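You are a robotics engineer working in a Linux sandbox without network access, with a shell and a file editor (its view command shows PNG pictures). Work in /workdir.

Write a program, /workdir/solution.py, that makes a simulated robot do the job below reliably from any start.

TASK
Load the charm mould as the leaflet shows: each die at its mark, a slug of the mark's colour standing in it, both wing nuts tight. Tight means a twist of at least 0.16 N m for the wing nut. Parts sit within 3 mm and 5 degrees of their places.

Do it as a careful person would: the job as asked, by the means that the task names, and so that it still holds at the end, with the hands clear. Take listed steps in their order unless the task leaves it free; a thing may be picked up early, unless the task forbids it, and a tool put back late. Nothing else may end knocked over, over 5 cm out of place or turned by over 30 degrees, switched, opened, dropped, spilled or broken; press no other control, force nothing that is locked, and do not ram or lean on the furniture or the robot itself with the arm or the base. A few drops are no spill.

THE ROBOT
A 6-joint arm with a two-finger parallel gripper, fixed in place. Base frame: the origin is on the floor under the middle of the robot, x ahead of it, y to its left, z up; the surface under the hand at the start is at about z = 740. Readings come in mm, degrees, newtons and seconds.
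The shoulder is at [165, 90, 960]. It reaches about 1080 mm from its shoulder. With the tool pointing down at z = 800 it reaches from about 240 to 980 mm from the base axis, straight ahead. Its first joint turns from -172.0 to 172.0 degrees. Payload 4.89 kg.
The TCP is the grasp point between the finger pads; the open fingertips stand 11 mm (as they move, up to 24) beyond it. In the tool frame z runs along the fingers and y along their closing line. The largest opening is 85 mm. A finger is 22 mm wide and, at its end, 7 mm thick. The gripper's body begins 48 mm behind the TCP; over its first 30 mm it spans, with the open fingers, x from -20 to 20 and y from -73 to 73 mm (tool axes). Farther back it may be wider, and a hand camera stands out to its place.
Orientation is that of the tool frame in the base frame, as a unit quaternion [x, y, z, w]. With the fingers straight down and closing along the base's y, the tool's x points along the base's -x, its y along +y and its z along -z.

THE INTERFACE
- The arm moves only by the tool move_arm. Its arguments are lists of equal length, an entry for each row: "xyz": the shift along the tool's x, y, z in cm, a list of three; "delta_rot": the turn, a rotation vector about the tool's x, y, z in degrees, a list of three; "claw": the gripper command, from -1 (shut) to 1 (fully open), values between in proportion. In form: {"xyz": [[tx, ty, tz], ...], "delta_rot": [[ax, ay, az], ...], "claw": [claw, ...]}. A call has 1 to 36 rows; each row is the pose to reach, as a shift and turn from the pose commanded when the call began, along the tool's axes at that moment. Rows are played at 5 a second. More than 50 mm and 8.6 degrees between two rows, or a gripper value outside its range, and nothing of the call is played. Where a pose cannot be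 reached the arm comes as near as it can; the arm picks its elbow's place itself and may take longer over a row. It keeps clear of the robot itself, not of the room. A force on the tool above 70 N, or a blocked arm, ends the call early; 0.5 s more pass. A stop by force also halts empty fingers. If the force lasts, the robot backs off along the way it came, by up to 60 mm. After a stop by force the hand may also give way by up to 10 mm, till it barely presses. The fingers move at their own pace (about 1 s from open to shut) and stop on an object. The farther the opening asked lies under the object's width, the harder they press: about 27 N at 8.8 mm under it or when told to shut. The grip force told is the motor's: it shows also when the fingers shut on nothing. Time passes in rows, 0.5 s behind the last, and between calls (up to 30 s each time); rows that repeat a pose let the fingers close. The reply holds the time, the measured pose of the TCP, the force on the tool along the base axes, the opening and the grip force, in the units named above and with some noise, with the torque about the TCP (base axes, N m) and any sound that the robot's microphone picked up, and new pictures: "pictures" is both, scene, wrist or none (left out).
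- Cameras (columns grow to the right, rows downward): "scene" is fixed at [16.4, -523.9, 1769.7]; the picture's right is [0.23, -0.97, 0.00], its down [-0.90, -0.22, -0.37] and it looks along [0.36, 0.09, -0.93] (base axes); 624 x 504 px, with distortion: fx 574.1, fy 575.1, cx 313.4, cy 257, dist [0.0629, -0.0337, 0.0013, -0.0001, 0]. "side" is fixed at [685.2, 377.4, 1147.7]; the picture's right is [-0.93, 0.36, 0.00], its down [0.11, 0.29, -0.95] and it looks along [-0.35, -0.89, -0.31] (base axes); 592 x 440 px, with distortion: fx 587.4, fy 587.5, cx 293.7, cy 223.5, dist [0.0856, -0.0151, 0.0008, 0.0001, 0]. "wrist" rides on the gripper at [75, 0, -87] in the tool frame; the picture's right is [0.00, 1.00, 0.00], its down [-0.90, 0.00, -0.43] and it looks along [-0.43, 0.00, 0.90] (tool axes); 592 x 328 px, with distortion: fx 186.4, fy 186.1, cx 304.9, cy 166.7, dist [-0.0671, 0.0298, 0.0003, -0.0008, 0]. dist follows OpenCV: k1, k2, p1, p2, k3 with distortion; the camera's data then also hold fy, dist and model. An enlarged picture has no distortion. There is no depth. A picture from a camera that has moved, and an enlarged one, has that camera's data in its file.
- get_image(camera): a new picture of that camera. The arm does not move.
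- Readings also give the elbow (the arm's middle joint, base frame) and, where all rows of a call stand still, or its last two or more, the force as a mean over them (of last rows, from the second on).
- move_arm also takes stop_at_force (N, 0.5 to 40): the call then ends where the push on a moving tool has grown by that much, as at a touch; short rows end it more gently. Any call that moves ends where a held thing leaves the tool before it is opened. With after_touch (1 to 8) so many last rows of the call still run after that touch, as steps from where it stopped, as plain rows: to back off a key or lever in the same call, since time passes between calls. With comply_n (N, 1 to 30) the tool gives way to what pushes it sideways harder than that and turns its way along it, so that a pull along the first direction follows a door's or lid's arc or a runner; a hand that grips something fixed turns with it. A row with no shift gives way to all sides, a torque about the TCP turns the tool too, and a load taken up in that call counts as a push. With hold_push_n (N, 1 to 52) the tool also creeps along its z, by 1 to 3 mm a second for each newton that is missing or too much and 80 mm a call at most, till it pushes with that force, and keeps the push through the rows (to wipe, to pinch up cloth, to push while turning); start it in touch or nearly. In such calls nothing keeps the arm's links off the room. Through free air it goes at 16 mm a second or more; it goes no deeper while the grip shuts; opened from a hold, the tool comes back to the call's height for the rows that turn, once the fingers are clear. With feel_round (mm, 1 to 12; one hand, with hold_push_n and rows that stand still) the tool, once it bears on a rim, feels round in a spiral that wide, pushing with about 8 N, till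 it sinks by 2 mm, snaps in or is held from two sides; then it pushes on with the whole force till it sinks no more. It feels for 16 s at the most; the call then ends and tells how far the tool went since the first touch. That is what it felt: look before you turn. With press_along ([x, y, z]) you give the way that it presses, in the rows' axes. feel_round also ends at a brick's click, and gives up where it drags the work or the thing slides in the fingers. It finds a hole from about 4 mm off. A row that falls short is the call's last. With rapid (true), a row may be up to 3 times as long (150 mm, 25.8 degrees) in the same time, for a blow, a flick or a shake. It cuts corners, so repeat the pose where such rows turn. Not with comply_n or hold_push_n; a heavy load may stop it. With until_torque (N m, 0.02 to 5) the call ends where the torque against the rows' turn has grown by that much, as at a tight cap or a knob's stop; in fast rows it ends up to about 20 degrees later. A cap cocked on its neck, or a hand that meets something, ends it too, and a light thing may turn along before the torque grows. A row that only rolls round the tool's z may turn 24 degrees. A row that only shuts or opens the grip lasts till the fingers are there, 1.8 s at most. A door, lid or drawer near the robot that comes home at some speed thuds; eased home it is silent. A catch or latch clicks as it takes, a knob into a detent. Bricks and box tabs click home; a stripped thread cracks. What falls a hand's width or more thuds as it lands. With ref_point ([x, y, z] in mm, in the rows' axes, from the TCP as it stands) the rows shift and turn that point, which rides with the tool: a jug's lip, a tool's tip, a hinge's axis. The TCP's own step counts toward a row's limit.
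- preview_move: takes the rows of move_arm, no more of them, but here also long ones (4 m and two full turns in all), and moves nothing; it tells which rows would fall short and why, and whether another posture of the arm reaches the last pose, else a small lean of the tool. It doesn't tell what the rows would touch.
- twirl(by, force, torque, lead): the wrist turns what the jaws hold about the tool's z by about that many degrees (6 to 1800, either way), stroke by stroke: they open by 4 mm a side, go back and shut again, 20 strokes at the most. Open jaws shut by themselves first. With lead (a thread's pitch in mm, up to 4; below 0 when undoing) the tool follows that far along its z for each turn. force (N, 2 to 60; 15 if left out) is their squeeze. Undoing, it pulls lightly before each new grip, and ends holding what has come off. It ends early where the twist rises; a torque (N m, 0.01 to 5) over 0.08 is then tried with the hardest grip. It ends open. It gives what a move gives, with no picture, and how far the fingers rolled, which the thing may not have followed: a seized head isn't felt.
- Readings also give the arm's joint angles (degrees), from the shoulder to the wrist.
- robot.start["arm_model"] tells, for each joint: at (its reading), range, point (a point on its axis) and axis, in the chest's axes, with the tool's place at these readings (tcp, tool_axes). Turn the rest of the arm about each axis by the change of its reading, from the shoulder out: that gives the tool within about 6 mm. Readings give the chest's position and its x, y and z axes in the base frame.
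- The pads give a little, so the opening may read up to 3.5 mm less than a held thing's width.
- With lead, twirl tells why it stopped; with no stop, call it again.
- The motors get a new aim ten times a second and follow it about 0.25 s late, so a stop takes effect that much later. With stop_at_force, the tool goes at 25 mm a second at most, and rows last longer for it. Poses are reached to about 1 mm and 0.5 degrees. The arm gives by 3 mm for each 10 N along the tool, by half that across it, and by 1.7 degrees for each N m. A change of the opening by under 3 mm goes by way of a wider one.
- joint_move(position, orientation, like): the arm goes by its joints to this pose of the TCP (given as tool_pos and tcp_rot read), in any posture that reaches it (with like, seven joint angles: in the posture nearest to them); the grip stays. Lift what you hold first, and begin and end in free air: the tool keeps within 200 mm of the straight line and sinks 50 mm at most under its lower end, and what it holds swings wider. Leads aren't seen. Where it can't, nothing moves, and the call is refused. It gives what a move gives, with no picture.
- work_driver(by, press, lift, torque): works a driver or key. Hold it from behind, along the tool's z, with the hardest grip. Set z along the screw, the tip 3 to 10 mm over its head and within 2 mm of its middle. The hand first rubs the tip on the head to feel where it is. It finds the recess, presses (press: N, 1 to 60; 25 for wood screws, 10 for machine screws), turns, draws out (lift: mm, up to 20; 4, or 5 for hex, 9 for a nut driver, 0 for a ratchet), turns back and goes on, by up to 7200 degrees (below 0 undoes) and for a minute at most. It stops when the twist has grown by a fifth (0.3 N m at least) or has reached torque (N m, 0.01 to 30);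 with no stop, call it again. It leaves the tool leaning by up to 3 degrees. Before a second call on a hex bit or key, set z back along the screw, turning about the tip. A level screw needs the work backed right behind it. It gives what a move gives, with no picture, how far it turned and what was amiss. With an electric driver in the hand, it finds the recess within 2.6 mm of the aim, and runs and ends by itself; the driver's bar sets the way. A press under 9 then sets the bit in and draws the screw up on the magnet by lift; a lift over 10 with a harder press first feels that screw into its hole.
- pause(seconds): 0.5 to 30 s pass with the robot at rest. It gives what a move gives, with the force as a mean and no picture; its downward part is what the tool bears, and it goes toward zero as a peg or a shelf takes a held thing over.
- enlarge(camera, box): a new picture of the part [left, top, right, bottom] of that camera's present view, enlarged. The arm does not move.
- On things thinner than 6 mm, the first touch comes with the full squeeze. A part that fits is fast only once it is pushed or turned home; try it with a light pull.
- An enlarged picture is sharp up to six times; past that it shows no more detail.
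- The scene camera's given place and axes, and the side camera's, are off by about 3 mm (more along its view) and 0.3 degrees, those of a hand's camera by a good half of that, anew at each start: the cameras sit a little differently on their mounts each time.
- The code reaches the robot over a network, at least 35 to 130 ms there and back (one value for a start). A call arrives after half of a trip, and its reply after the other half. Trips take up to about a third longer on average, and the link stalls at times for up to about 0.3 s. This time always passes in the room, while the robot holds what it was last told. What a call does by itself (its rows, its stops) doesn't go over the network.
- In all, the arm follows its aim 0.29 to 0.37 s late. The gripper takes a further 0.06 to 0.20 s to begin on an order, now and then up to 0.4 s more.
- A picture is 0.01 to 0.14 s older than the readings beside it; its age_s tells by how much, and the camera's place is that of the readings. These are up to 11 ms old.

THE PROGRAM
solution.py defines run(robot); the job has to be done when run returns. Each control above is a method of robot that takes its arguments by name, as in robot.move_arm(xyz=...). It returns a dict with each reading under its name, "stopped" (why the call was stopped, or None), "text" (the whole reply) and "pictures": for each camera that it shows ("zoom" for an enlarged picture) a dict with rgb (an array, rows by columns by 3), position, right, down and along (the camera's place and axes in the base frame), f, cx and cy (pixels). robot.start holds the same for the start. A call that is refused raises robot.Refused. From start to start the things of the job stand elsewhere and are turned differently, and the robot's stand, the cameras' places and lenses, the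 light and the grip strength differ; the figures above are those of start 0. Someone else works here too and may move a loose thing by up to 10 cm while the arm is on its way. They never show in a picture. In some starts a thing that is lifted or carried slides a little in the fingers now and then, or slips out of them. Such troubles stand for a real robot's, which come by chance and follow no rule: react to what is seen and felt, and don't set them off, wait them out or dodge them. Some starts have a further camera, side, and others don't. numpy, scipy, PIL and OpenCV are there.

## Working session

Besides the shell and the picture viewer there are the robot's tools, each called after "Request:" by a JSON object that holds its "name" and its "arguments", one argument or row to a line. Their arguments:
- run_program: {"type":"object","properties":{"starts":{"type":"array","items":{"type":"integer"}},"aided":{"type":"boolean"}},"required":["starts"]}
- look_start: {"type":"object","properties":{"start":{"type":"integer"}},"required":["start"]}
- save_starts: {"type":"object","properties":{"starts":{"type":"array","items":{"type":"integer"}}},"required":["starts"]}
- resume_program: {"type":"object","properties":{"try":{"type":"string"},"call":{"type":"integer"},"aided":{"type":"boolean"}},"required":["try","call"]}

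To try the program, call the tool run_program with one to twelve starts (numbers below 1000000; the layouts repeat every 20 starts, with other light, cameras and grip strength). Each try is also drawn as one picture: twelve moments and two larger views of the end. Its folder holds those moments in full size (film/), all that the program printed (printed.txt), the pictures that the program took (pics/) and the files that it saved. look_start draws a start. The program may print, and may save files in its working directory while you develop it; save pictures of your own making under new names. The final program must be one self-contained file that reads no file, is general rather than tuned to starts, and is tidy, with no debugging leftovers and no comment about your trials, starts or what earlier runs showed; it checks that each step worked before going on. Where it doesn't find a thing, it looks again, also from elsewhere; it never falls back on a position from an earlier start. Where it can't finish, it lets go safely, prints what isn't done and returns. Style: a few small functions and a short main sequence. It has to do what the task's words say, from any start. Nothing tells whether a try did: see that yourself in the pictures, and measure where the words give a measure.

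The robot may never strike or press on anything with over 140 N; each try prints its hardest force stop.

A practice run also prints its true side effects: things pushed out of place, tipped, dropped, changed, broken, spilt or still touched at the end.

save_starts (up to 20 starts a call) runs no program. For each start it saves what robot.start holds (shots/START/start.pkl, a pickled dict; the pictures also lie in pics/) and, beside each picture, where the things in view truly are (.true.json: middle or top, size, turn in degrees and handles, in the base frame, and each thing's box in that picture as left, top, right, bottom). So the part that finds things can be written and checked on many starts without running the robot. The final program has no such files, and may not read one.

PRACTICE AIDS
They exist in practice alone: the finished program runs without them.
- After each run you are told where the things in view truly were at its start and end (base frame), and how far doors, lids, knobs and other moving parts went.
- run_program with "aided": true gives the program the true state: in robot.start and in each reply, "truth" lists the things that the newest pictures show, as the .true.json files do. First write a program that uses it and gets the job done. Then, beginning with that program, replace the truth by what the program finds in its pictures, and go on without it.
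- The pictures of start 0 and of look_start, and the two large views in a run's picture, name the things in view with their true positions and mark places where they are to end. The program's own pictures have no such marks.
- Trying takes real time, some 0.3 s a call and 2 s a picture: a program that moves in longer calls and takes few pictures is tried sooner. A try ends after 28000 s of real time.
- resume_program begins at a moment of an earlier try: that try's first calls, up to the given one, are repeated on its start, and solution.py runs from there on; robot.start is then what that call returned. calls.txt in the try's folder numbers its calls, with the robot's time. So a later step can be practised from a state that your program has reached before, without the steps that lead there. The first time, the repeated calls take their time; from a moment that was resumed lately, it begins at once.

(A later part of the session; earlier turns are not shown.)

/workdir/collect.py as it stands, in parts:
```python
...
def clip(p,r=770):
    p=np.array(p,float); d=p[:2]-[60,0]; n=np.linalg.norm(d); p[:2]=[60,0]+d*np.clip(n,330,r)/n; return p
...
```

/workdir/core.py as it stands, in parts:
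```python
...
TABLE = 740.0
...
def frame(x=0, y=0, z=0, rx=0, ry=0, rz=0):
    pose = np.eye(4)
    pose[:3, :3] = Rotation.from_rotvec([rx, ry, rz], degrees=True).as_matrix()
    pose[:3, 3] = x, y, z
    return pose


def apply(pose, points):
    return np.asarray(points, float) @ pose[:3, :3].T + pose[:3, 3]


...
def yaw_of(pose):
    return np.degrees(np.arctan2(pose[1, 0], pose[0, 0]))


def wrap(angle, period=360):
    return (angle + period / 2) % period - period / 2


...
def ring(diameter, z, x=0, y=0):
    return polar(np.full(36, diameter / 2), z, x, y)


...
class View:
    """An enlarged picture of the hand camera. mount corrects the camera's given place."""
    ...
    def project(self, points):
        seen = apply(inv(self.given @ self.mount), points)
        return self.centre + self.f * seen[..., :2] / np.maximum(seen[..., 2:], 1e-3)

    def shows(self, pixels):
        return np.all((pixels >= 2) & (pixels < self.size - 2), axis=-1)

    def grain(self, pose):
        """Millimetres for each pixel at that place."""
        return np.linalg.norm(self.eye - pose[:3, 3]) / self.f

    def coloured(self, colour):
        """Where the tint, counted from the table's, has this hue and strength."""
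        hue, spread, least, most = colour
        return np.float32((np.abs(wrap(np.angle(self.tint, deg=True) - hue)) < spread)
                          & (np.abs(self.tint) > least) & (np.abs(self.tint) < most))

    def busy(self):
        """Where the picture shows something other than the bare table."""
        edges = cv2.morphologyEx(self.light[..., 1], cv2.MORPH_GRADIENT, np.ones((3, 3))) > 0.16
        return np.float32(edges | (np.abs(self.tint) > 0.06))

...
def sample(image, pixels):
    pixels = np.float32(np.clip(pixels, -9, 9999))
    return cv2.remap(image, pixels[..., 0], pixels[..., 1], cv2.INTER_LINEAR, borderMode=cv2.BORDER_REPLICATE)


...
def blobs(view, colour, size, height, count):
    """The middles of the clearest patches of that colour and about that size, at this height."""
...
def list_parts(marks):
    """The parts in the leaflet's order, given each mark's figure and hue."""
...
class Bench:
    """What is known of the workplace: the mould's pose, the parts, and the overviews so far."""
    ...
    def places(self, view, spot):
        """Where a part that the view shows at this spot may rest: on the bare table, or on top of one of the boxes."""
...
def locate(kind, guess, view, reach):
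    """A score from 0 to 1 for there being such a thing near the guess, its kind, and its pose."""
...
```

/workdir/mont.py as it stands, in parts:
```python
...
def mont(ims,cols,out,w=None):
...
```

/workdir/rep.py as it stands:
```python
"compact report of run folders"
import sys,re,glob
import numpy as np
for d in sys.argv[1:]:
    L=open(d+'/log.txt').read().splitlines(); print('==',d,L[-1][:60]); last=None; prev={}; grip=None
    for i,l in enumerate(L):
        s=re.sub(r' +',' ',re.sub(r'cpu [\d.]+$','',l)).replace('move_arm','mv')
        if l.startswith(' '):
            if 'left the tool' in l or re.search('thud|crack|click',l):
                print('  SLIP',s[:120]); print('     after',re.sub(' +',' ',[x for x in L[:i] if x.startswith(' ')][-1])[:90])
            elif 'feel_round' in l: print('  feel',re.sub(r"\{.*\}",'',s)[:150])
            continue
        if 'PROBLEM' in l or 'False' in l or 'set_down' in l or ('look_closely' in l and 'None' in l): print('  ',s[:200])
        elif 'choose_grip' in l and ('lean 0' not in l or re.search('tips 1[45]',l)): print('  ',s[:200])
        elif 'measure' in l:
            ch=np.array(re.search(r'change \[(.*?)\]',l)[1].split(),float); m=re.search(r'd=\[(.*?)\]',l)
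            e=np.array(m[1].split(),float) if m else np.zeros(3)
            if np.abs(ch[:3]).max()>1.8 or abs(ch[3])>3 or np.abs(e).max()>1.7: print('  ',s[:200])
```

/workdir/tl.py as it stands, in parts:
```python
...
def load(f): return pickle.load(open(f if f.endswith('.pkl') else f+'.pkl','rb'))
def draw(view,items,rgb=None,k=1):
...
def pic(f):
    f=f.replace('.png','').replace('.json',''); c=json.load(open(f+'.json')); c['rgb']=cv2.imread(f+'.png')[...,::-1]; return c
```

```bash
cd /workdir && python3 rep.py runs/017_start* | cut -c1-220; grep -v '^ ' runs/017_start79/log.txt | cut -c1-220; grep -v '^ ' runs/017_start74/log.txt | cut -c1-220
```

```text
== runs/017_start60 [570] end real 815 cpu 84
   [120] look_closely slug for the flower None [ 447.21 -438.96 760. 0. 0. 49.98] sc [0.28, 0.43] truth flower die d=[-21.07 27.28 1.84] yaw 5.0 tilt 0 est 0.0 
   [316] measure NUT change [-0. 0. 8. 0.] 0.49 truth wing nut d=[-0.12 -0.09 -8.41] yaw 0.3 tilt 0 est 0.3
   [404] look_closely right wing nut None [ 391.71 -638.92 740. 0. 0. 71.91] sc [0.23, 0.49] truth heart die d=[ 3.39 -92.7 -16.7 ] yaw -153.1 tilt 0 est 0.0 
   [407] choose_grip NUT w4 tips 10.7 fits True roll -34 stretch 752 lean -15 at [295. 223. 0.] 
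   [424] set_down None 
== runs/017_start61 [619] end real 844 cpu 92
   [307] look_closely left wing nut None [ 676.4 -450.27 740. 0. 0. 174.59] sc [0.35, 0.29] truth die spring d=[ 71.3 20.16 -72.31] yaw -72.4 tilt 0 est 0.0 
   [308] look_closely left wing nut None [ 374.33 -812.1 740. 0. 0. 30.02] sc [0.27, 0.3] truth wing nut d=[-58.78 75.34 -1.7 ] yaw 30.0 tilt 0 est 0.0 
   [311] look_closely left wing nut None [ 606.62 -479.5 752. 0. 0. -43.96] sc [0.32, 0.49] truth flower die d=[32.51 21.94 -4.69] yaw 91.0 tilt 0 est 0.0 
   [312] look_closely left wing nut None [ 606.61 -479.44 752. 0. 0. -43.9 ] sc [0.31, 0.49] truth flower die d=[32.5 21.99 -4.68] yaw 91.1 tilt 0 est 0.0 
   [313] look_closely left wing nut None [ 607.37 -479.18 760. 0. 0. -43.94] sc [0.31, 0.48] truth flower die d=[33.27 22.26 3.33] yaw 91.1 tilt 0 est 0.0 
   [316] look_closely left wing nut None [ 452.12 -699.5 740. 0. 0. -7.93] sc [0.33, 0.45] truth wing nut d=[ 19.02 -15.06 -1.67] yaw -37.9 tilt 0 est 0.0 
   [317] look_closely left wing nut None [ 434.29 -684.47 740. 0. 0. 29.85] sc [0.52, 0.42] truth wing nut d=[ 1.2 -0.03 -0.27] yaw -0.2 tilt 0 est 0.0 
   [318] look_closely left wing nut None [ 447.89 -698.19 740. 0. 0. 158.68] sc [0.31, 0.44] truth wing nut d=[ 14.81 -13.75 -1.67] yaw 128.7 tilt 0 est 0.0 
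   [321] choose_grip NUT w39 tips 6 fits False roll 16 stretch 794 lean -15 at [315. 180. 0.] 
   [342] set_down None 
   [349] look_closely left wing nut None [ 433.21 -684.64 740. 0. 0. 46.33] sc [0.42, 0.31] truth wing nut d=[ 0.11 -0.22 -0.28] yaw 16.3 tilt 0 est 0.0 
   [352] choose_grip FALLEN_NUT w39 tips 2 fits False roll 28 stretch 765 lean 28 at [69. 46. 12.] 
   [360] look_closely left wing nut None [ 504.08 -605.75 752. 0. 0. 134.33] sc [0.39, 0.53] truth heart die d=[ 8.98 -24.34 -4.68] yaw -90.7 tilt 0 est 0.0 
   [360] take PROBLEM it has been moved
   [380] measure NUT change [ 0. -0. 9.1 0. ] 0.49 truth wing nut d=[-0.05 0.59 -9.68] yaw -0.0 tilt 0 est 0.3
   [494] measure NUT change [0. 0. 8.4 0. ] 0.41 truth wing nut d=[-0.41 0.07 -8.22] yaw -0.4 tilt 0 est 0.2
== runs/017_start65 [718] end real 900 cpu 89
   [35] choose_grip DIE w42 tips 15 fits True roll -4 stretch 486 lean 0 at [-173. -11. -0.] 
   [60] choose_grip DIE w42 tips 15 fits True roll 83 stretch 397 lean 0 at [-127. -85. -0.] 
   [156] take PROBLEM the hand met something on its way down
   [160] inspect slug for the star False 0.38 [-0.53 -0.86 0. 0. 0. -0. ] truth mould base d=[ 6.5 0.45 -10.93] yaw -0.2 tilt 0 est 0.0
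   [163] look_closely slug for the star None [620.76 167.57 776. 0. 0. -0.74] sc [0.53, 0.63] truth plastic slug d=[10.42 16.17 1.88] yaw -22.7 tilt 0 est 0.0 
   [164] choose_grip FALLEN_SLUG w14 tips 2 fits False roll 3 stretch 666 lean 40 at [-72. 17. 36.] 
   [169] take PROBLEM the hand met something on its way down
   [173] inspect slug for the star False 0.32 [-0.53 -0.89 0. 0. 0. -0. ] truth mould base d=[ 6.42 0.6 -10.95] yaw -0.2 tilt 0 est 0.0
   [176] choose_grip FALLEN_SLUG w14 tips 2 fits False roll 4 stretch 666 lean 40 at [-72. 17. 36.] 
   [184] take PROBLEM the fingers did not shut on it
   [188] inspect slug for the flower False 0.32 [-0.44 -1.55 0. 0. 0. -0. ] truth plastic slug d=[2.08 1.59 0.04] yaw -0.2 tilt 0 est 0.0
   [188] inspect slug for the star False 0.38 [-0.59 -1.07 0. 0. 0. -0. ] truth mould base d=[ 6.33 0.74 -10.96] yaw -0.2 tilt 0 est 0.0
   [209] set_down None 
   [213] inspect slug for the flower False 0.19 [-0.94 -1.03 0. 0. 0. -0. ] truth flower die d=[-0.49 1.22 16.06] yaw -0.2 tilt 0 est 0.0
   [243] choose_grip FALLEN_SLUG w14 tips 2 fits False roll 3 stretch 666 lean 40 at [-73. 16. 36.] 
   [246] look_closely slug for the star None [621.97 165.52 776. 0. 0. 0.53] sc [0.39, 0.61] truth plastic slug d=[11.65 13.12 1.87] yaw -89.5 tilt 0 est 0.0 
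   [246] take PROBLEM it has been moved
   [250] inspect slug for the star False 0.35 [-0.74 -1.13 0. 0. 0. -0. ] truth mould base d=[ 6.19 0.78 -10.95] yaw -0.2 tilt 0 est 0.0
   [253] look_closely slug for the star None [620.17 170.55 776. 0. 0. -1.8 ] sc [0.59, 0.62] truth plastic slug d=[ 9.86 18.16 1.87] yaw 88.2 tilt 0 est 0.0 
   [254] look_closely slug for the star None [619.88 167.82 776. 0. 0. 0.09] sc [0.5, 0.6] truth plastic slug d=[ 9.57 15.43 1.87] yaw -89.9 tilt 0 est 0.0 
   [271] set_down None 
   [275] inspect slug for the flower False 0.2 [-0.77 -0.77 0. 0. 0. 0. ] truth flower die d=[-0.1 0.76 16.05] yaw -0.2 tilt 0 est 0.0
   [275] inspect slug for the star False 0.39 [-0.66 -0.77 0. 0. 0. 0. ] truth mould base d=[ 6.66 0.64 -10.95] yaw -0.2 tilt 0 est 0.0
   [304] choose_grip FALLEN_SLUG w14 tips 2 fits False roll 3 stretch 666 lean 40 at [-72. 16. 36.] 
   [307] look_closely slug for the star None [621.79 165.48 776. 0. 0. 0.21] sc [0.39, 0.62] truth plastic slug d=[10.48 14.11 1.87] yaw -28.8 tilt 0 est 0.0 
   [307] take PROBLEM it has been moved
   [311] inspect slug for the star False 0.33 [-0.83 -1.2 0. 0. 0. -0. ] truth mould base d=[ 6.07 0.75 -10.95] yaw -0.2 tilt 0 est 0.0
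   [314] choose_grip FALLEN_SLUG w14 tips 2 fits False roll 3 stretch 666 lean 40 at [-72. 16. 36.] 
   [317] look_closely slug for the star None [632.82 162.6 776. 0. 0. 89.63] sc [0.41, 0.56] truth plastic slug d=[21.51 11.23 1.86] yaw 60.6 tilt 0 est 0.0 
   [317] take PROBLEM it has been moved
   [321] inspect slug for the star False 0.36 [-0.81 -1.55 0. 0. 0. -0. ] truth mould base d=[ 5.72 1. -10.95] yaw -0.2 tilt 0 est 0.0
   [324] look_closely slug for the star None [620. 167.56 776. 0. 0. -0.18] sc [0.55, 0.66] truth plastic slug d=[ 8.7 16.2 1.86] yaw -29.2 tilt 0 est 0.0 
   [329] look_closely slug for the star None [604.92 147.45 776. 0. 0. -33.26] sc [0.31, 0.54] truth plastic slug d=[-6.39 -3.92 1.87] yaw -62.3 tilt 0 est 0.0 
   [330] look_closely slug for the star None [620.87 85.37 776. -0. -0. -94.28] sc [0.25, 0.35] truth mould base d=[ 17.56 -10.01 -9.13] yaw -4.3 tilt 0 est 0.0 
   [362] look_closely slug for the heart None [653.62 445.63 740. 0. 0. 0. ] sc [0.38, 0.34] truth ladybird d=[ 3.31 -4.74 4.99] yaw 0.0 tilt 0 est 0.0 
   [447] look_closely right spring None [ 638.35 186.4 760. -0. -0. -102.82] sc [0.4, 0.55] truth flower die d=[28.03 35. 4.94] yaw -12.8 tilt 0 est 0.0 
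== runs/017_start68 [582] end real 824 cpu 83
   [64] choose_grip DIE w42 tips 15 fits True roll -12 stretch 461 lean 0 at [-163. -64. -0.] 
   [77] measure DIE change [ 0.5 -0. 4.6 -0. ] 0.88 truth star die d=[-0.11 0.13 -1.04] yaw -0.3 tilt 1 est 0.1
   [115] look_closely slug for the flower None [ 517.19 -368.59 760. 0. 0. 49.43] sc [0.26, 0.42] truth flower die d=[-20.51 27.94 1.95] yaw 4.4 tilt 0 est 0.0 
  SLIP  [214] mv 4 {} t358.8 [576.0, -557.1, 792.4] j6 -96.5 F[-0.6, 0.7, -0.1] T[-0.05, -0.03, 0.0] g0.0 stopped in row 2: the
     after  [213] move_arm 3 {} t357.8 [576.2, -557.1, 786.7] j6 -96.5 F[-0.2, 0.8, 0.2] T[0.0, 0.01,
   [215] insert PROBLEM it slipped out of the fingers
   [219] inspect press bar False 0.34 [ 0.34 0.05 0. 0. 0. -0.02] truth mould base d=[ 4.46 -5.41 9.18] yaw -0.3 tilt 0 est 0.0
   [237] measure BAR change [0. 0.4 7.1 0. ] 0.64 truth press bar d=[ 0.21 0.24 -0.14] yaw -0.7 tilt 1 est 0.4
   [275] look_closely right spring None [ 647.99 -342.17 740. 0. 0. 105.62] sc [0.32, 0.35] truth die spring d=[ 79.31 23.33 -71.99] yaw -14.4 tilt 0 est 0.0 
   [280] choose_grip FALLEN_SPRING w20 tips 2 fits False roll -68 stretch 637 lean 40 at [-88. 51. 20.] 
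   [283] take PROBLEM it has been moved
   [287] inspect right spring False 0.2 [-0.77 -0.83 0. 0. 0. 0. ] truth plastic slug d=[-30.56 -30.31 41.67] yaw -0.4 tilt 0 est 0.0
   [290] look_closely right spring None [ 593.31 -410.44 752. -0. -0. -148.2 ] sc [0.36, 0.41] truth flower die d=[ 55.61 -13.94 -2.97] yaw -13.2 tilt 0 est 0.0 
   [291] look_closely right spring None [ 590.51 -405.99 760. -0. -0. -148.06] sc [0.33, 0.42] truth flower die d=[52.82 -9.49 5.03] yaw -13.1 tilt 0 est 0.0 
   [292] look_closely right spring None [ 400.91 -637.08 740. 0. 0. 79.75] sc [0.62, 0.45] truth die spring d=[-1.77 1.43 0.59] yaw -0.3 tilt 0 est 0.0 
   [295] look_closely right spring None [ 648.04 -341.84 740. 0. 0. 107.46] sc [0.3, 0.37] truth die spring d=[ 79.35 23.67 -71.97] yaw -12.5 tilt 0 est 0.0 
   [430] look_closely right wing nut None [ 303.35 -716.01 740. -0. -0. -161.91] sc [0.25, 0.5] truth wing nut d=[64.65 57.49 -1.62] yaw -127.9 tilt 0 est 0.0 
   [431] look_closely right wing nut None [ 424.86 -525.47 810. 0. 0. 79.06] sc [0.26, 0.48] truth die spring d=[ -1.84 -19.97 -3.61] yaw 71.1 tilt 0 est 0.0 
   [432] choose_grip FALLEN_NUT w39 tips 2 fits False roll 26 stretch 700 lean 40 at [69. 46. 12.] 
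   [434] take PROBLEM the hand met something on its way down
   [441] look_closely right wing nut None [ 306.14 -719.59 740. -0. -0. -161.65] sc [0.24, 0.48] truth wing nut d=[67.43 53.91 -1.6 ] yaw -127.7 tilt 0 est 0.0 
   [454] measure NUT change [-0. 0. 3.6 -0. ] 0.41 truth wing nut d=[-0.48 -0.38 -2.17] yaw -0.2 tilt 0 est 0.2
== runs/017_start72 [717] end real 981 cpu 108
   [97] choose_grip DIE w42 tips 9 fits False roll 3 stretch 595 lean 0 at [-156. 182. -1.] 
   [113] set_down None 
   [117] inspect heart die False 0.24 [-0.07 0.55 0. 0. 0. 0.16] truth star die d=[ 0.38 -55.35 0.72] yaw -0.0 tilt 0 est 0.0
   [146] look_closely slug for the flower None [525.71 107.07 760. 0. 0. 95.58] sc [0.34, 0.44] truth flower die d=[-33.94 5.77 1.84] yaw 5.6 tilt 0 est 0.0 
   [327] look_closely right spring None [598.64 221.9 740. 0. 0. 150.58] sc [0.4, 0.42] truth die spring d=[ 38.95 75.56 -72.07] yaw -50.4 tilt 0 est 0.0 
   [330] look_closely right spring None [ 597.61 135.65 760. -0. -0. -102.25] sc [0.43, 0.59] truth flower die d=[37.93 34.32 4.93] yaw -12.3 tilt 0 est 0.0 
   [331] look_closely right spring None [580.95 142.94 760. 0. 0. 90.28] sc [0.37, 0.48] truth flower die d=[21.26 41.62 4.93] yaw 0.3 tilt 0 est 0.0 
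   [373] insert right spring False 
   [405] insert right spring False 
   [430] look_closely left wing nut None [830.79 542.45 740. 0. 0. 146.25] sc [0.29, 0.29] truth tall stem d=[ 81.09 97.11 -69.72] yaw -123.8 tilt 0 est 0.0 
   [446] measure NUT change [0. 0.1 8.4 0. ] 0.46 truth wing nut d=[-0.35 0.46 -8.55] yaw 0.1 tilt 0 est 0.1
   [539] look_closely right wing nut None [ 624.94 -287.37 740. -0. -0. -115.81] sc [0.28, 0.47] truth wing nut d=[-44.75 -32.71 -1.71] yaw 58.2 tilt 0 est 0.0 
   [540] look_closely right wing nut None [624.41 -73.76 740. 0. 0. 117.45] sc [0.31, 0.48] truth heart die d=[ 64.71 -64.1 -16.71] yaw -152.6 tilt 0 est 0.0 
   [543] look_closely right wing nut None [829.68 540.02 740. 0. 0. 146.17] sc [0.26, 0.5] truth tall stem d=[ 79.99 94.69 -69.72] yaw -123.8 tilt 0 est 0.0 
   [544] look_closely right wing nut None [570.26 154.62 760. 0. 0. 88.21] sc [0.35, 0.45] truth flower die d=[10.57 52.3 3.28] yaw 178.2 tilt 0 est 0.0 
   [547] look_closely right wing nut None [575.18 141.48 810. 0. 0. 153.61] sc [0.41, 0.42] truth die spring d=[14.48 -5.84 -3.72] yaw 131.6 tilt 0 est 0.0 
   [548] choose_grip FALLEN_NUT w39 tips 2 fits False roll -54 stretch 551 lean 40 at [-93. 9. 114.] 
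   [551] take PROBLEM it has been moved
   [556] choose_grip FALLEN_NUT w39 tips 2 fits False roll -56 stretch 576 lean 40 at [-68. 70. -1.] 
   [560] look_closely right wing nut None [ 614.15 117.87 740. -0. -0. -112.75] sc [0.27, 0.23] truth flower die d=[ 54.45 15.54 -15.32] yaw -22.8 tilt 0 est 0.0 
   [560] take PROBLEM it has been moved
   [567] look_closely right wing nut None [ 584.22 130.15 810. -0. -0. -112.09] sc [0.42, 0.54] truth die spring d=[ 23.52 -17.18 -3.72] yaw -134.1 tilt 0 est 0.0 
   [568] look_closely right wing nut None [547.9 149.89 855.11 0. 0. 55.76] sc [0.47, 0.37] truth wing nut d=[-11.81 3.57 18.78] yaw -0.2 tilt 0 est 0.0 
   [569] look_closely right wing nut None [ 630.35 117.47 740. -0. -0. -110.94] sc [0.38, 0.52] truth flower die d=[ 70.64 15.15 -16.73] yaw -20.9 tilt 0 est 0.0 
   [572] look_closely right wing nut None [ 562.22 -54.02 810. -0. -0. -173.9 ] sc [0.42, 0.28] truth die spring d=[ 1.52 -1.35 -2.32] yaw -17.9 tilt 0 est 0.0 
   [573] look_closely right wing nut None [625.87 -77.95 740. 0. 0. 116.88] sc [0.31, 0.46] truth heart die d=[ 66.17 -68.28 -16.72] yaw -153.1 tilt 0 est 0.0 
   [574] look_closely right wing nut None [ 600.3 -26.78 752. -0. -0. -153.78] sc [0.4, 0.27] truth heart die d=[ 40.59 -17.11 -3.32] yaw -63.8 tilt 0 est 0.0 
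   [577] look_closely right wing nut None [822.11 528.1 740. 0. 0. 146.1 ] sc [0.23, 0.52] truth tall stem d=[ 72.41 82.77 -69.72] yaw -123.9 tilt 0 est 0.0 
   [578] look_closely right wing nut None [558.38 154.88 760. 0. 0. 89.05] sc [0.33, 0.5] truth flower die d=[-1.32 52.55 3.28] yaw 179.0 tilt 0 est 0.0 
== runs/017_start74 [76] end real 88 cpu 18
  SLIP  [49] mv 4 {} t72.6 [674.2, -166.3, 926.2] j6 -42.1 F[0.7, 0.3, -0.1] T[-0.03, -0.01, 0.02] g0.0 stopped in row 4: the h
     after  [48] move_arm 3 {} t70.4 [673.4, -165.2, 792.5] j6 -42.1 F[0.3, -0.4, -2.5] T[-0.01, 0.01
   [50] insert PROBLEM it slipped out of the fingers
   [52] inspect flower die False 0.23 [-0.2 0.41 0. 0. 0. 0.14] truth mould base d=[ 44.58 33.97 -26.17] yaw 0.5 tilt 0 est 0.0
== runs/017_start76 [579] end real 811 cpu 98
  feel  [89] mv 2  t150.7 [498.1, -505.5, 785.3] j6 74.0 F[0.92, 0.92, 4.42] T[0.02, 0.02, -0.01] g41.9 stopped in row 2: it sank and bears again, or is held
   [101] choose_grip DIE w42 tips 9 fits True roll -34 stretch 623 lean -28 at [-74. 180. 0.] 
   [116] set_down None 
   [120] inspect heart die False 0.22 [0.11 0.78 0. 0. 0. 0.15] truth star die d=[-38.87 -40.36 -0.38] yaw 0.1 tilt 0 est 0.0
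   [150] look_closely slug for the flower None [ 393.77 -745.24 740. -0. -0. -131.7 ] sc [0.07, 0.16] truth die spring d=[-2.39 76.22 -5.1 ] yaw -65.7 tilt 0 est 0.0 
   [150] take PROBLEM it has been moved
   [154] inspect slug for the flower False 0.19 [-0.97 -0.46 0. 0. 0. -0. ] truth flower die d=[ 0.3 0.49 15.64] yaw 0.0 tilt 0 est 0.0
   [319] look_closely left wing nut None [ 346.64 -592.82 740. 0. 0. 43.71] sc [0.55, 0.29] truth wing nut d=[-0.48 -0.4 -0.26] yaw -0.3 tilt 0 est 0.0 
   [320] look_closely left wing nut None [ 409.45 -662.16 740. 0. 0. 164.85] sc [0.31, 0.43] truth wing nut d=[ 62.33 -69.74 -1.66] yaw 120.9 tilt 0 est 0.0 
   [321] look_closely left wing nut None [ 432.92 -555.24 835. 0. 0. 167.85] sc [0.29, 0.41] truth die spring d=[ 4.81 22.18 21.34] yaw 10.8 tilt 0 est 0.0 
   [427] look_closely right wing nut None [ 435.74 -582.15 752. 0. 0. -45.42] sc [0.24, 0.48] truth heart die d=[-23.38 -35.73 -4.67] yaw 89.6 tilt 0 est 0.0 
   [428] look_closely right wing nut None [ 435.72 -582.19 752. 0. 0. -45.52] sc [0.23, 0.49] truth heart die d=[-23.4 -35.78 -4.67] yaw 89.5 tilt 0 est 0.0 
   [431] look_closely right wing nut None [ 570.93 -440.32 810. -0. -0. -154.82] sc [0.41, 0.5] truth die spring d=[ 1.82 -3.9 -3.66] yaw 1.2 tilt 0 est 0.0 
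   [432] look_closely right wing nut None [ 728.6 -372.64 740. 0. 0. 71.57] sc [0.25, 0.49] truth ladybird d=[-49.51 -89.22 2.34] yaw 176.6 tilt 0 est 0.0 
   [433] choose_grip FALLEN_NUT w39 tips 2 fits False roll -64 stretch 686 lean 40 at [-86. 42. 12.] 
   [435] take PROBLEM the hand met something on its way down
   [442] look_closely right wing nut None [ 408.7 -662.31 740. 0. 0. 165.77] sc [0.3, 0.44] truth die spring d=[-19.42 -84.88 -73.66] yaw 8.8 tilt 0 est 0.0 
   [443] look_closely right wing nut None [ 724.6 -370.57 740. 0. 0. 71.38] sc [0.25, 0.48] truth ladybird d=[-53.51 -87.13 2.33] yaw 176.4 tilt 0 est 0.0 
   [444] look_closely right wing nut None [ 571.31 -440.69 810. -0. -0. -154.68] sc [0.37, 0.49] truth die spring d=[ 2.2 -4.25 -3.67] yaw 1.3 tilt 0 est 0.0 
   [449] look_closely right wing nut None [ 864.87 -512.09 740. 0. 0. 71.46] sc [0.24, 0.47] truth tall stem d=[ 13.76 -89.64 -69.67] yaw -153.5 tilt 0 est 0.0 
== runs/017_start79 [56] end real 66 cpu 14
[2] find_mould [ 564.09 -498.58  740.     -0.     -0.   -134.81] score 0.67 cpu 1.5
[24] calibrate [('flower', 74), ('star', -85), ('heart', 8)] [ 564.8  -500.86  739.68   -0.     -0.   -134.78] mount [-1.08 -0.2   1.93 -0.15  0.08  0.02] cpu 1.0
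[56] find flower die None cpu 9.9
[56] end real 66 cpu 14
[4] find_mould [ 598.27 -462.84  740.     -0.     -0.   -134.82] score 0.55 cpu 1.4
[26] calibrate [('flower', 75), ('star', -85), ('heart', 7)] [ 599.64 -464.92  740.55   -0.     -0.   -134.64] mount [ 0.53  2.81 -5.24 -0.11  0.05 -0.33] cpu 1.0
[39] look_closely flower die DIE [ 671.32 -165.07  740.      0.      0.     14.31] sc [0.81] truth flower die d=[-0.33 -0.83  0.24] yaw 0.3 tilt 0 est 0.0 cpu 0.5
[39] find flower die found cpu 3.8
[39] choose_grip DIE w42 tips 9 fits True roll -42 stretch 522 lean 0 at [-264. -160.   -1.] cpu 0.2
[42] look_closely flower die DIE [ 672.22 -164.78  740.      0.      0.     14.41] sc [0.88] truth flower die d=[ 0.59 -0.5   0.26] yaw 0.4 tilt 0 est 0.0 cpu 0.5
[47] take None cpu 0.7
[50] insert PROBLEM it slipped out of the fingers
[52] inspect flower die False 0.23 [-0.2   0.41  0.    0.    0.    0.14] truth mould base d=[ 44.58  33.97 -26.17] yaw 0.5 tilt 0 est 0.0
[76] find flower die None cpu 9.5
[76] end real 88 cpu 18
```

```bash
cd /workdir && cat mont.py tl.py; ls runs/017_start61/k03[1-9]*.jpg runs/017_start76/k031*.jpg runs/017_start60/k031*.jpg; python3 mont.py v/a.png 3 592 runs/017_start61/k0317*.jpg runs/017_start61/k0349*.jpg runs/017_start76/k0319*.jpg runs/017_start60/k0316*.jpg runs/017_start61/k0380*.jpg runs/017_start61/k0494*.jpg runs/017_start68/k0454*.jpg runs/017_start72/k0446*.jpg runs/017_start68/k0292*.jpg
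```

```text
import sys,cv2,numpy as np
def mont(ims,cols,out,w=None):
    ims=[cv2.imread(i) if isinstance(i,str) else i for i in ims]
    if w: ims=[cv2.resize(i,(w,int(i.shape[0]*w/i.shape[1])),interpolation=cv2.INTER_AREA if w<i.shape[1] else cv2.INTER_CUBIC) for i in ims]
    H=max(i.shape[0] for i in ims);W=max(i.shape[1] for i in ims)
    rows=(len(ims)+cols-1)//cols
    o=np.zeros((rows*H,cols*W,3),np.uint8)
    for k,i in enumerate(ims):
        if i.ndim==2: i=cv2.cvtColor(i,cv2.COLOR_GRAY2BGR)
        o[k//cols*H:k//cols*H+i.shape[0],k%cols*W:k%cols*W+i.shape[1]]=i
    cv2.imwrite(out,o)
if __name__=='__main__':
    mont(sys.argv[4:],int(sys.argv[2]),sys.argv[1],int(sys.argv[3]) or None)
from core import *
import core,pickle,glob,time
from mont import mont
np.set_printoptions(precision=2,suppress=True,linewidth=200)
def load(f): return pickle.load(open(f if f.endswith('.pkl') else f+'.pkl','rb'))
def draw(view,items,rgb=None,k=1):
    im=np.ascontiguousarray(np.uint8(np.clip(np.exp(view.light)-8,0,255))[...,::-1])
    im=cv2.resize(im,None,fx=k,fy=k,interpolation=cv2.INTER_CUBIC)
    for kind,pose,*s in items:
        p,_=outline(kind,pose,view)
        uv=(view.project(apply(pose,p))+.5)*k-.5
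        for u,v in uv:
            if 0<=u<im.shape[1]-1 and 0<=v<im.shape[0]-1: im[int(round(v)),int(round(u))]=(0,255,0)
        if s: cv2.putText(im,s[0] if isinstance(s[0],str) else f'{s[0]:.2f}',tuple(int(x) for x in np.clip(uv.min(0),[0,12],[540*k,320*k])),0,.45,(255,255,255))
    return im
def kind_of(n):
    return DIES[n.split()[0]] if n.endswith(' die') else {'slug':SLUG,'spring':SPRING,'bar':BAR,'nut':NUT}.get(n.split()[-1])
def tpose(t): return frame(*t['centre'][:2],740,rz=t['yaw'])
import json
def pic(f):
    f=f.replace('.png','').replace('.json',''); c=json.load(open(f+'.json')); c['rgb']=cv2.imread(f+'.png')[...,::-1]; return c
runs/017_start60/k0316_held_NUT.jpg
runs/017_start61/k0311_close_left_wing_nut.jpg
runs/017_start61/k0312_close_left_wing_nut.jpg
runs/017_start61/k0313_close_left_wing_nut.jpg
runs/017_start61/k0316_close_left_wing_nut.jpg
runs/017_start61/k0317_close_left_wing_nut.jpg
runs/017_start61/k0318_close_left_wing_nut.jpg
runs/017_start61/k0321_close_left_wing_nut.jpg
runs/017_start61/k0327_close_left_wing_nut.jpg
runs/017_start61/k0346_seat.jpg
runs/017_start61/k0349_close_left_wing_nut.jpg
runs/017_start61/k0352_close_left_wing_nut.jpg
runs/017_start61/k0360_close_left_wing_nut.jpg
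runs/017_start61/k0364_seat.jpg
runs/017_start61/k0367_close_left_wing_nut.jpg
runs/017_start61/k0371_close_left_wing_nut.jpg
runs/017_start61/k0380_held_NUT.jpg
runs/017_start76/k0316_seat_right_spring.jpg
runs/017_start76/k0319_close_left_wing_nut.jpg
```

View /workdir/v/a.png

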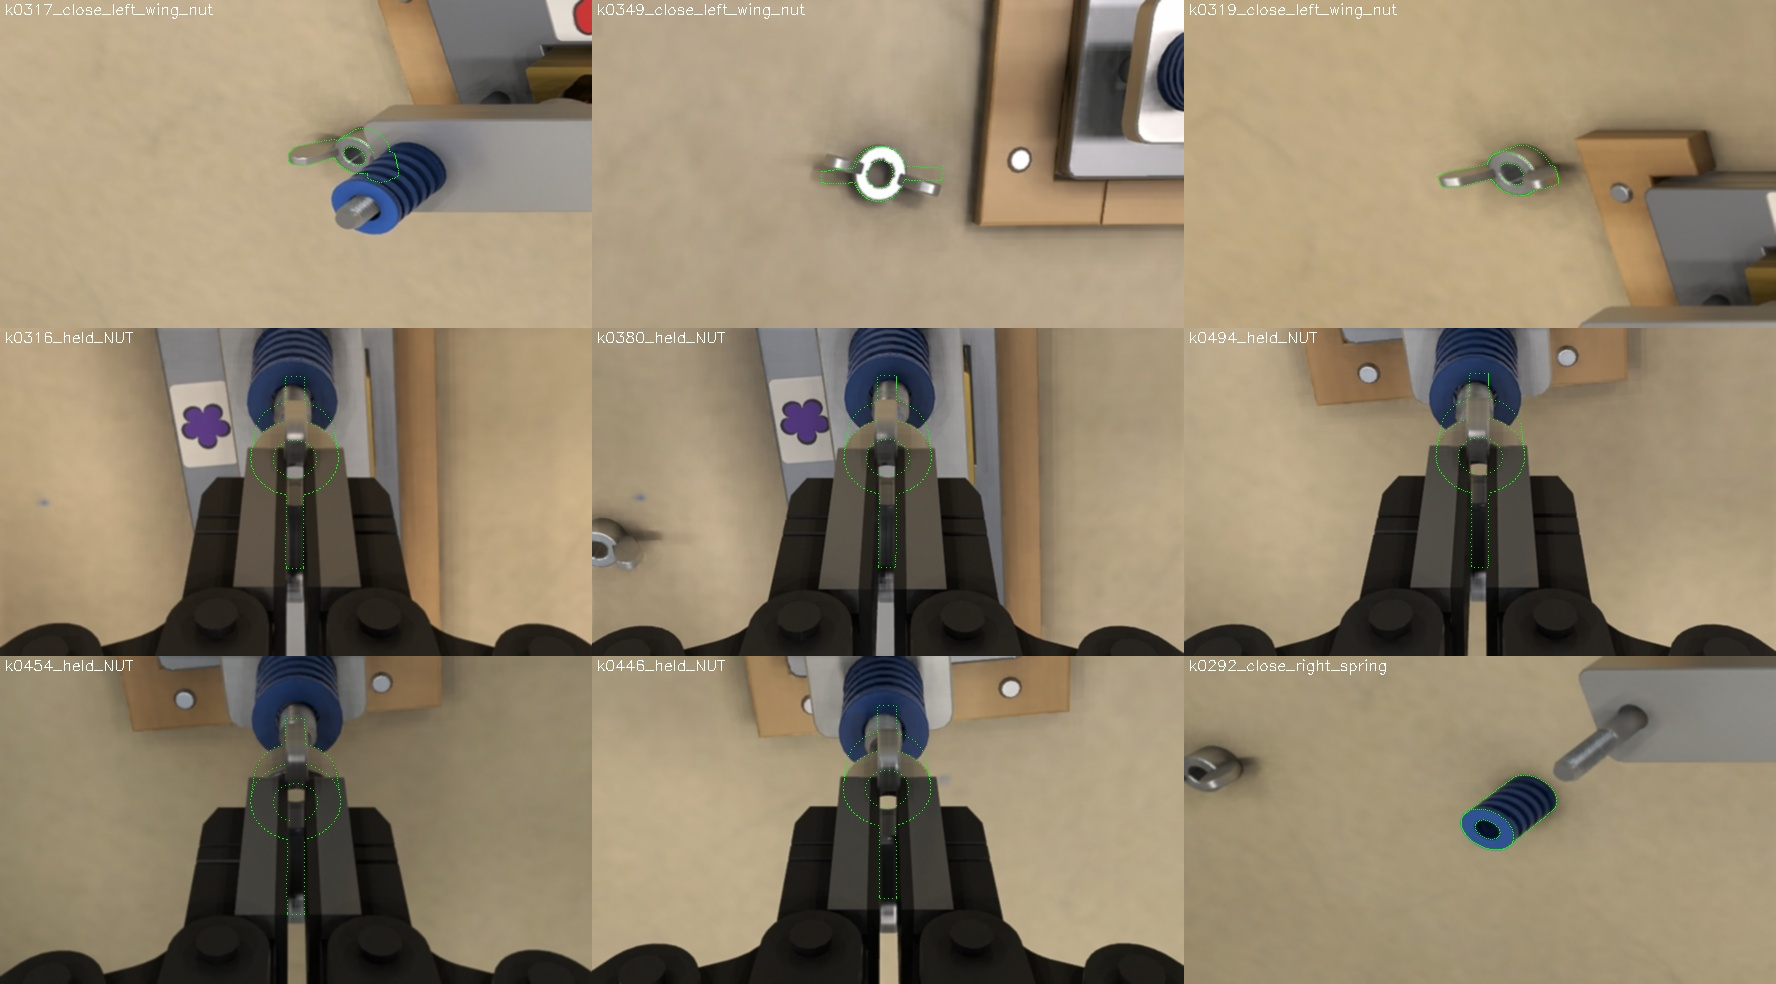

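```bash
cd /workdir && ls runs/017_start79/pics | head -50 | tr '\n' ' '; ls runs/017_start74/pics | tr '\n' ' '; cat >> tl.py <<'EOF'
import re
def runinfo(d):
    l=[x for x in open(d+'/log.txt') if ' calibrate ' in x][0]
    a=re.findall(r'\[([-\d. e]+)\]',l[l.index(')]')+2:])
    marks=eval(l[l.index('[(',5):l.index(')]')+2])
    return frame(*map(float,a[0].split())),frame(*map(float,a[1].split())),marks
def mkbench(d,seated=()):
    mould,mount,marks=runinfo(d); b=Bench(None); b.mould=mould; b.parts=list_parts(marks)
    for p in b.parts: p.seated=p.name in seated
    return b,mount
EOF
cat > t23.py <<'EOF'
from tl import *
import sys
for d,true in(('runs/017_start79',(720,-479)),('runs/017_start74',(642,-54))):
    b,mount=mkbench(d); p=b.parts[0]; ims=[]
    for f in sorted(glob.glob(d+'/pics/*zoom*.png'))[-12:]:
        v=View(pic(f),mount); sp=blobs(v,p.colour,p.size,TABLE+13,8)
        near=[s for s in sp if np.linalg.norm(s[:2]-true)<25]
        out=[]
        for s in near:
            around=v.project(s+np.vstack([ring(k,TABLE-s[2]) for k in(70,100)]))
            out.append((s.round(),np.mean(sample(v.busy(),around[None])).round(2),[round(float(locate(p.kind,g,v,13)[0]),2) for g in b.places(v,s)],round(float(locate(p.kind,frame(*s[:2],740),v,13)[0]),2)))
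        print(f[-20:],v.shows(v.project([*true,750])),out)
        ims.append(draw(v,[]))
    mont(ims,4,f'v/a{d[-2:]}.png',440)
EOF
python3 t23.py; python3 mont.py v/a.png 1 0 v/a79.png v/a74.png
```

```text
000_scene.json 000_scene.png 000_side.json 000_side.png 000_wrist.json 000_wrist.png 002_zoom.json 002_zoom.png 006_zoom.json 006_zoom.png 012_zoom.json 012_zoom.png 018_zoom.json 018_zoom.png 021_zoom.json 021_zoom.png 029_zoom.json 029_zoom.png 034_zoom.json 034_zoom.png 037_zoom.json 037_zoom.png 039_zoom.json 039_zoom.png 042_zoom.json 042_zoom.png 044_zoom.json 044_zoom.png 047_zoom.json 047_zoom.png 049_zoom.json 049_zoom.png 052_zoom.json 052_zoom.png 054_zoom.json 054_zoom.png 057_zoom.json 057_zoom.png 059_zoom.json 059_zoom.png 062_zoom.json 062_zoom.png 064_zoom.json 064_zoom.png 067_zoom.json 067_zoom.png 069_zoom.json 069_zoom.png 000_scene.json 000_scene.png 000_side.json 000_side.png 000_wrist.json 000_wrist.png 004_zoom.json 004_zoom.png 008_zoom.json 008_zoom.png 014_zoom.json 014_zoom.png 020_zoom.json 020_zoom.png 023_zoom.json 023_zoom.png 031_zoom.json 031_zoom.png 036_zoom.json 036_zoom.png 039_zoom.json 039_zoom.png 041_zoom.json 041_zoom.png 043_zoom.json 043_zoom.png 046_zoom.json 046_zoom.png 047_zoom.json 047_zoom.png 052_zoom.json 052_zoom.png 064_zoom.json 064_zoom.png 066_zoom.json 066_zoom.png 069_zoom.json 069_zoom.png 071_zoom.json 071_zoom.png 074_zoom.json 074_zoom.png 076_zoom.json 076_zoom.png 079_zoom.json 079_zoom.png 081_zoom.json 081_zoom.png 084_zoom.json 084_zoom.png 086_zoom.json 086_zoom.png 089_zoom.json 089_zoom.png 091_zoom.json 091_zoom.png 094_zoom.json 094_zoom.png 79/pics/042_zoom.png True [(array([ 722., -483.,  753.]), np.float32(0.08), [0.46], 0.46)]
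79/pics/044_zoom.png True [(array([ 711., -470.,  753.]), np.float32(0.47), [0.21], 0.21)]
79/pics/047_zoom.png False [(array([ 706., -468.,  753.]), np.float32(0.61), [0.19], 0.19)]
79/pics/049_zoom.png False [(array([ 712., -493.,  753.]), np.float32(0.32), [0.16], 0.16)]
79/pics/052_zoom.png True [(array([ 720., -480.,  753.]), np.float32(0.13), [0.43], 0.43)]
79/pics/054_zoom.png True [(array([ 721., -478.,  753.]), np.float32(0.2), [0.48], 0.48)]
79/pics/057_zoom.png False []
79/pics/059_zoom.png False []
79/pics/062_zoom.png True [(array([ 722., -478.,  753.]), np.float32(0.21), [0.33], 0.33)]
79/pics/064_zoom.png True [(array([ 720., -464.,  753.]), np.float32(0.49), [0.23], 0.23)]
79/pics/067_zoom.png False []
79/pics/069_zoom.png False []
74/pics/066_zoom.png True [(array([643., -57., 753.]), np.float32(0.22), [0.02], 0.02)]
74/pics/069_zoom.png False []
74/pics/071_zoom.png False []
74/pics/074_zoom.png False []
74/pics/076_zoom.png True [(array([641., -54., 753.]), np.float32(0.2), [0.05], 0.05)]
74/pics/079_zoom.png False [(array([649., -72., 753.]), np.float32(0.22), [0.15], 0.15)]
74/pics/081_zoom.png False []
74/pics/084_zoom.png False []
74/pics/086_zoom.png True [(array([639., -55., 753.]), np.float32(0.11), [0.01], 0.01)]
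74/pics/089_zoom.png False []
74/pics/091_zoom.png False []
74/pics/094_zoom.png False []
```

View /workdir/v/a.png

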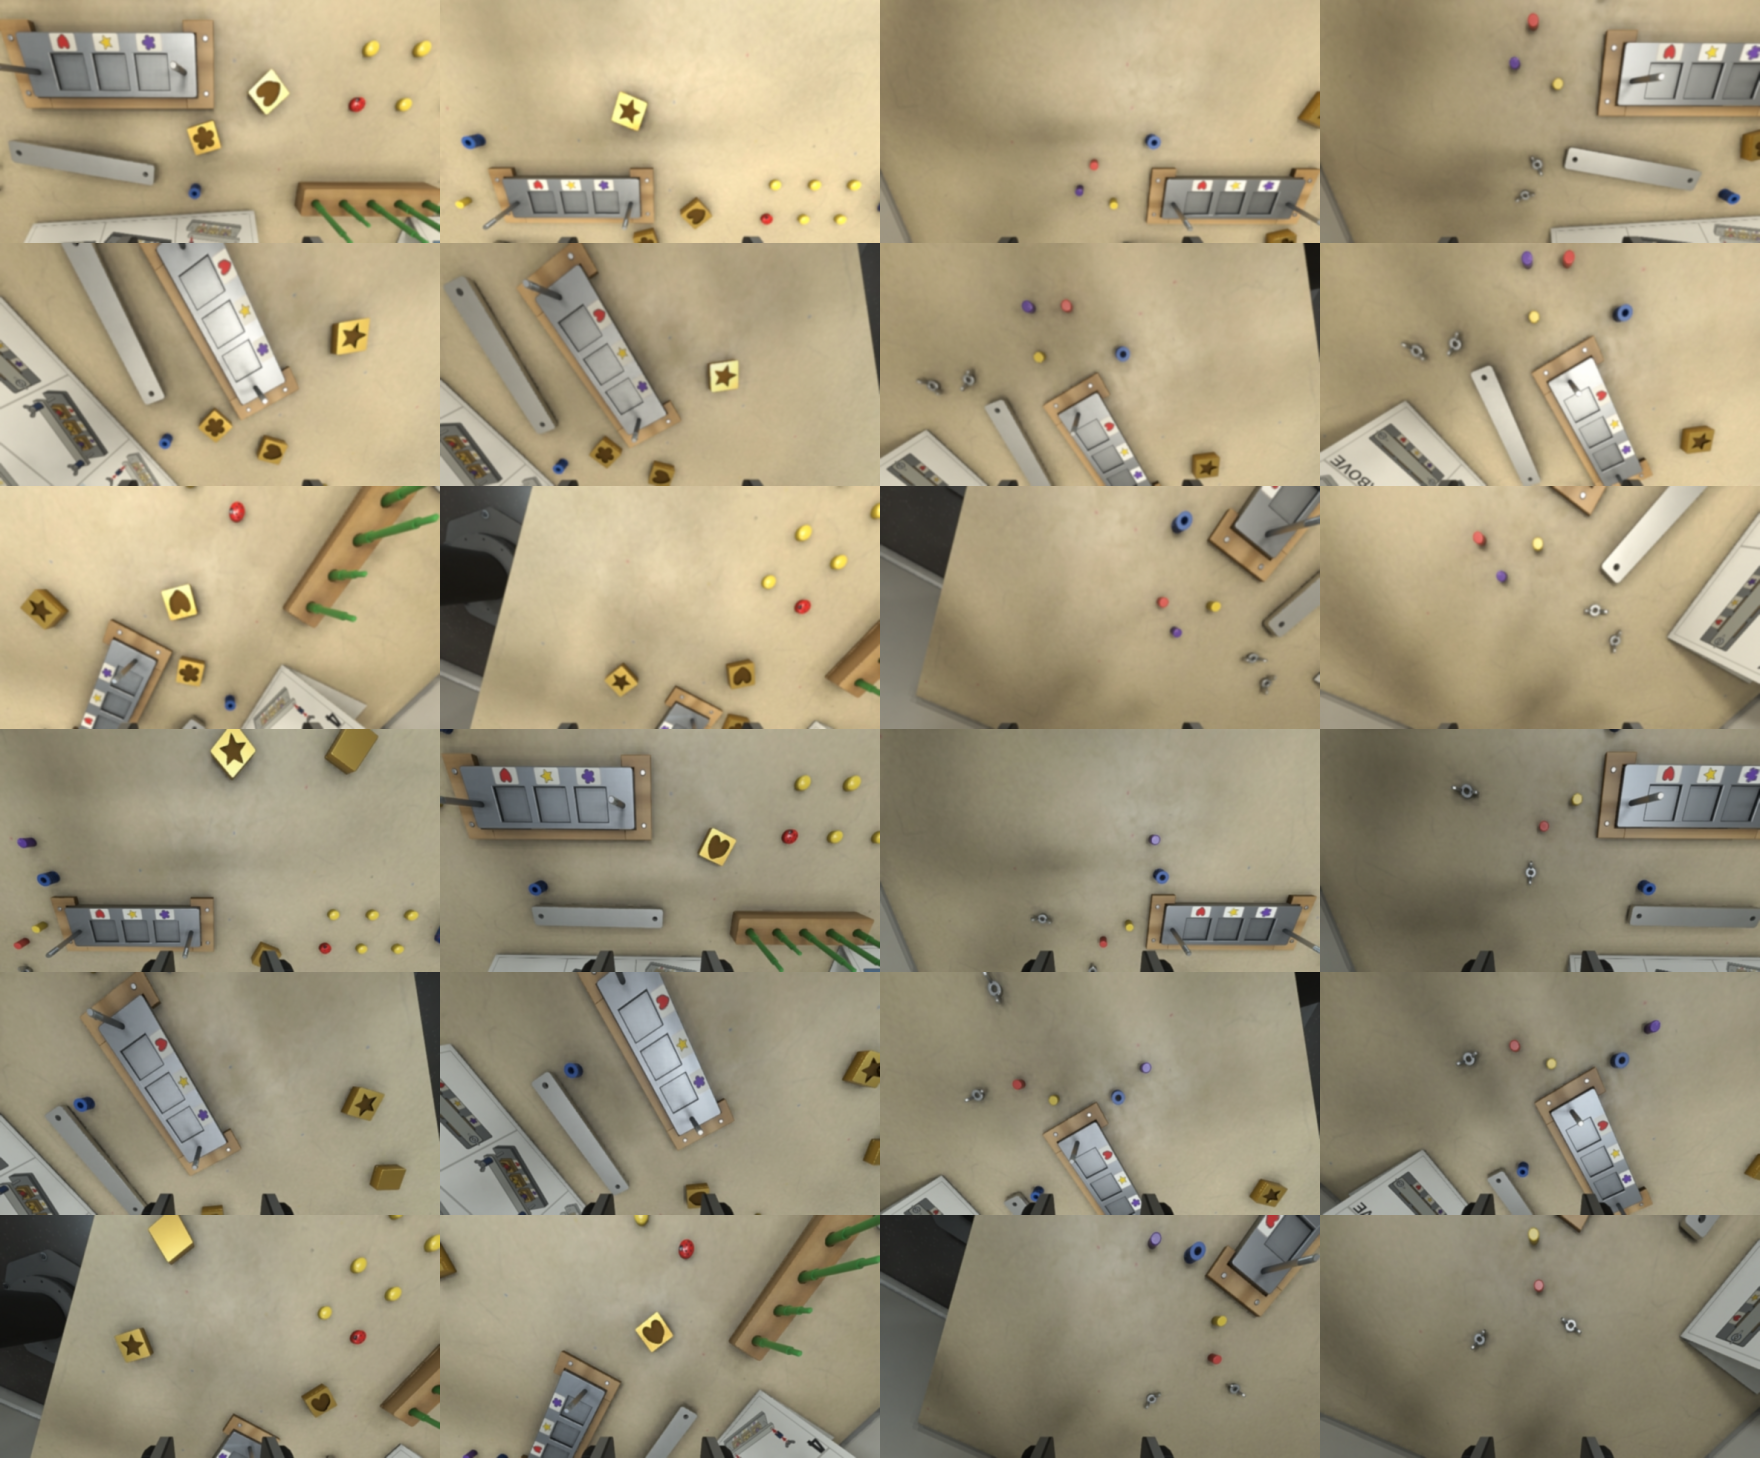

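```bash
cd /workdir && nproc && cat > t24.py <<'EOF'
"edge score and colour fill on saved close-ups"
from tl import *
import collections,sys
from multiprocessing import Pool
def silhouette(view,solids):
    m=np.zeros(view.light.shape[:2],np.uint8)
    for s in solids: cv2.fillConvexPoly(m,cv2.convexHull(np.int32(np.rint(np.clip(view.project(s),-9999,9999)))),1)
    return m
def fill(view,colour,kind,pose):
    m=silhouette(view,[apply(pose,s) for s in kind.solids]); k=int(5/view.grain(pose))*2+1
    rim=cv2.dilate(m,np.ones((k,k)))-cv2.dilate(m,np.ones((k//3|1,k//3|1))); c=view.coloured(colour); b=np.abs(view.tint)>0.06
    return c[m>0].mean() if m.any() else 0,c[rim>0].mean() if rim.any() else 0,b[rim>0].mean() if rim.any() else 0
def one(f):
    n=f.split('/')[-1]; D=load(f)
    if D.get('pose') is None or not D.get('truth'): return
    nm=[k for k in('slug','spring','nut','die','bar') if k in n][0]
    parts=list_parts([('flower',75),('star',-85),('heart',8)]); p=[p for p in parts if p.name.replace(' ','_') in n][0]
    g=frame(*D['pose'][:2,3],D['pose'][2,3] if '017' in f else 740); v=View(D['pic'],D['mount'])
    T=[t for t in D['truth'] if (p.name if nm=='die' else nm) in t['name'] and np.linalg.norm(t['centre'][:2]-g[:2,3])<8 and t['centre'][2]<756]
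    out=[]
    for k in p.kinds:
        s,_,P=locate(k,g,v,12); out+=[s,*fill(v,p.colour,k,P)]
        if k is p.kind: e=abs(wrap(yaw_of(P)-T[0]['yaw'],k.period or 1)) if T else 0
    return f,nm,bool(T),g[2,3]>745,v.grain(g),e,out
if __name__=='__main__':
    R=[r for r in Pool(4).map(one,sorted(glob.glob('runs/01[1-7]_start*/k*close*.pkl'))) if r]
    pickle.dump(R,open('t24.pk','wb'))
    G=collections.defaultdict(list)
    for f,nm,T,up,gr,e,o in R: G[nm,T,bool(up)].append(o+[e])
    for k in sorted(G):
        r=np.array(G[k]); print(k,len(r),*[np.percentile(r[:,i],[0,5,50,95,100] if k[1] else [50,95,100]) for i in range(r.shape[1])])
EOF
time python3 t24.py
```

```text
2multiprocessing.pool.RemoteTraceback: 
"""
Traceback (most recent call last):
  File "/workdir/t24.py", line 17, in one
    parts=list_parts([('flower',75),('star',-85),('heart',8)]); p=[p for p in parts if p.name.replace(' ','_') in n][0]
                                                                  ~~~~~~~~~~~~~~~~~~~~~~~~~~~~~~~~~~~~~~~~~~~~~~~~~~^^^
IndexError: list index out of range
"""

The above exception was the direct cause of the following exception:

Traceback (most recent call last):
  File "/workdir/t24.py", line 26, in <module>
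    R=[r for r in Pool(4).map(one,sorted(glob.glob('runs/01[1-7]_start*/k*close*.pkl'))) if r]
                  ~~~~~~~~~~~^^^^^^^^^^^^^^^^^^^^^^^^^^^^^^^^^^^^^^^^^^^^^^^^^^^^^^^^^^^
IndexError: list index out of range

real	1m0.433s
user	1m49.597s
sys	0m2.905s
```

```bash
cd /workdir && ls runs/011_start21/*close*.pkl | head -20 | xargs -n1 basename | tr '\n' ' '; sed -i 's/runs\/01\[1-7\]_start/runs\/01[3-7]_start/; s/Pool(4)/Pool(2)/' t24.py; time python3 t24.py
```

```text
ls: cannot access 'runs/011_start21/*close*.pkl': No such file or directory
basename: missing operand
Try 'basename --help' for more information.
multiprocessing.pool.RemoteTraceback: 
"""
Traceback (most recent call last):
  File "/workdir/t24.py", line 17, in one
    parts=list_parts([('flower',75),('star',-85),('heart',8)]); p=[p for p in parts if p.name.replace(' ','_') in n][0]
                                                                  ~~~~~~~~~~~~~~~~~~~~~~~~~~~~~~~~~~~~~~~~~~~~~~~~~~^^^
IndexError: list index out of range
"""

The above exception was the direct cause of the following exception:

Traceback (most recent call last):
  File "/workdir/t24.py", line 26, in <module>
    R=[r for r in Pool(2).map(one,sorted(glob.glob('runs/01[3-7]_start*/k*close*.pkl'))) if r]
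                  ~~~~~~~~~~~^^^^^^^^^^^^^^^^^^^^^^^^^^^^^^^^^^^^^^^^^^^^^^^^^^^^^^^^^^^
IndexError: list index out of range

real	1m6.760s
user	1m38.587s
sys	0m2.253s
```

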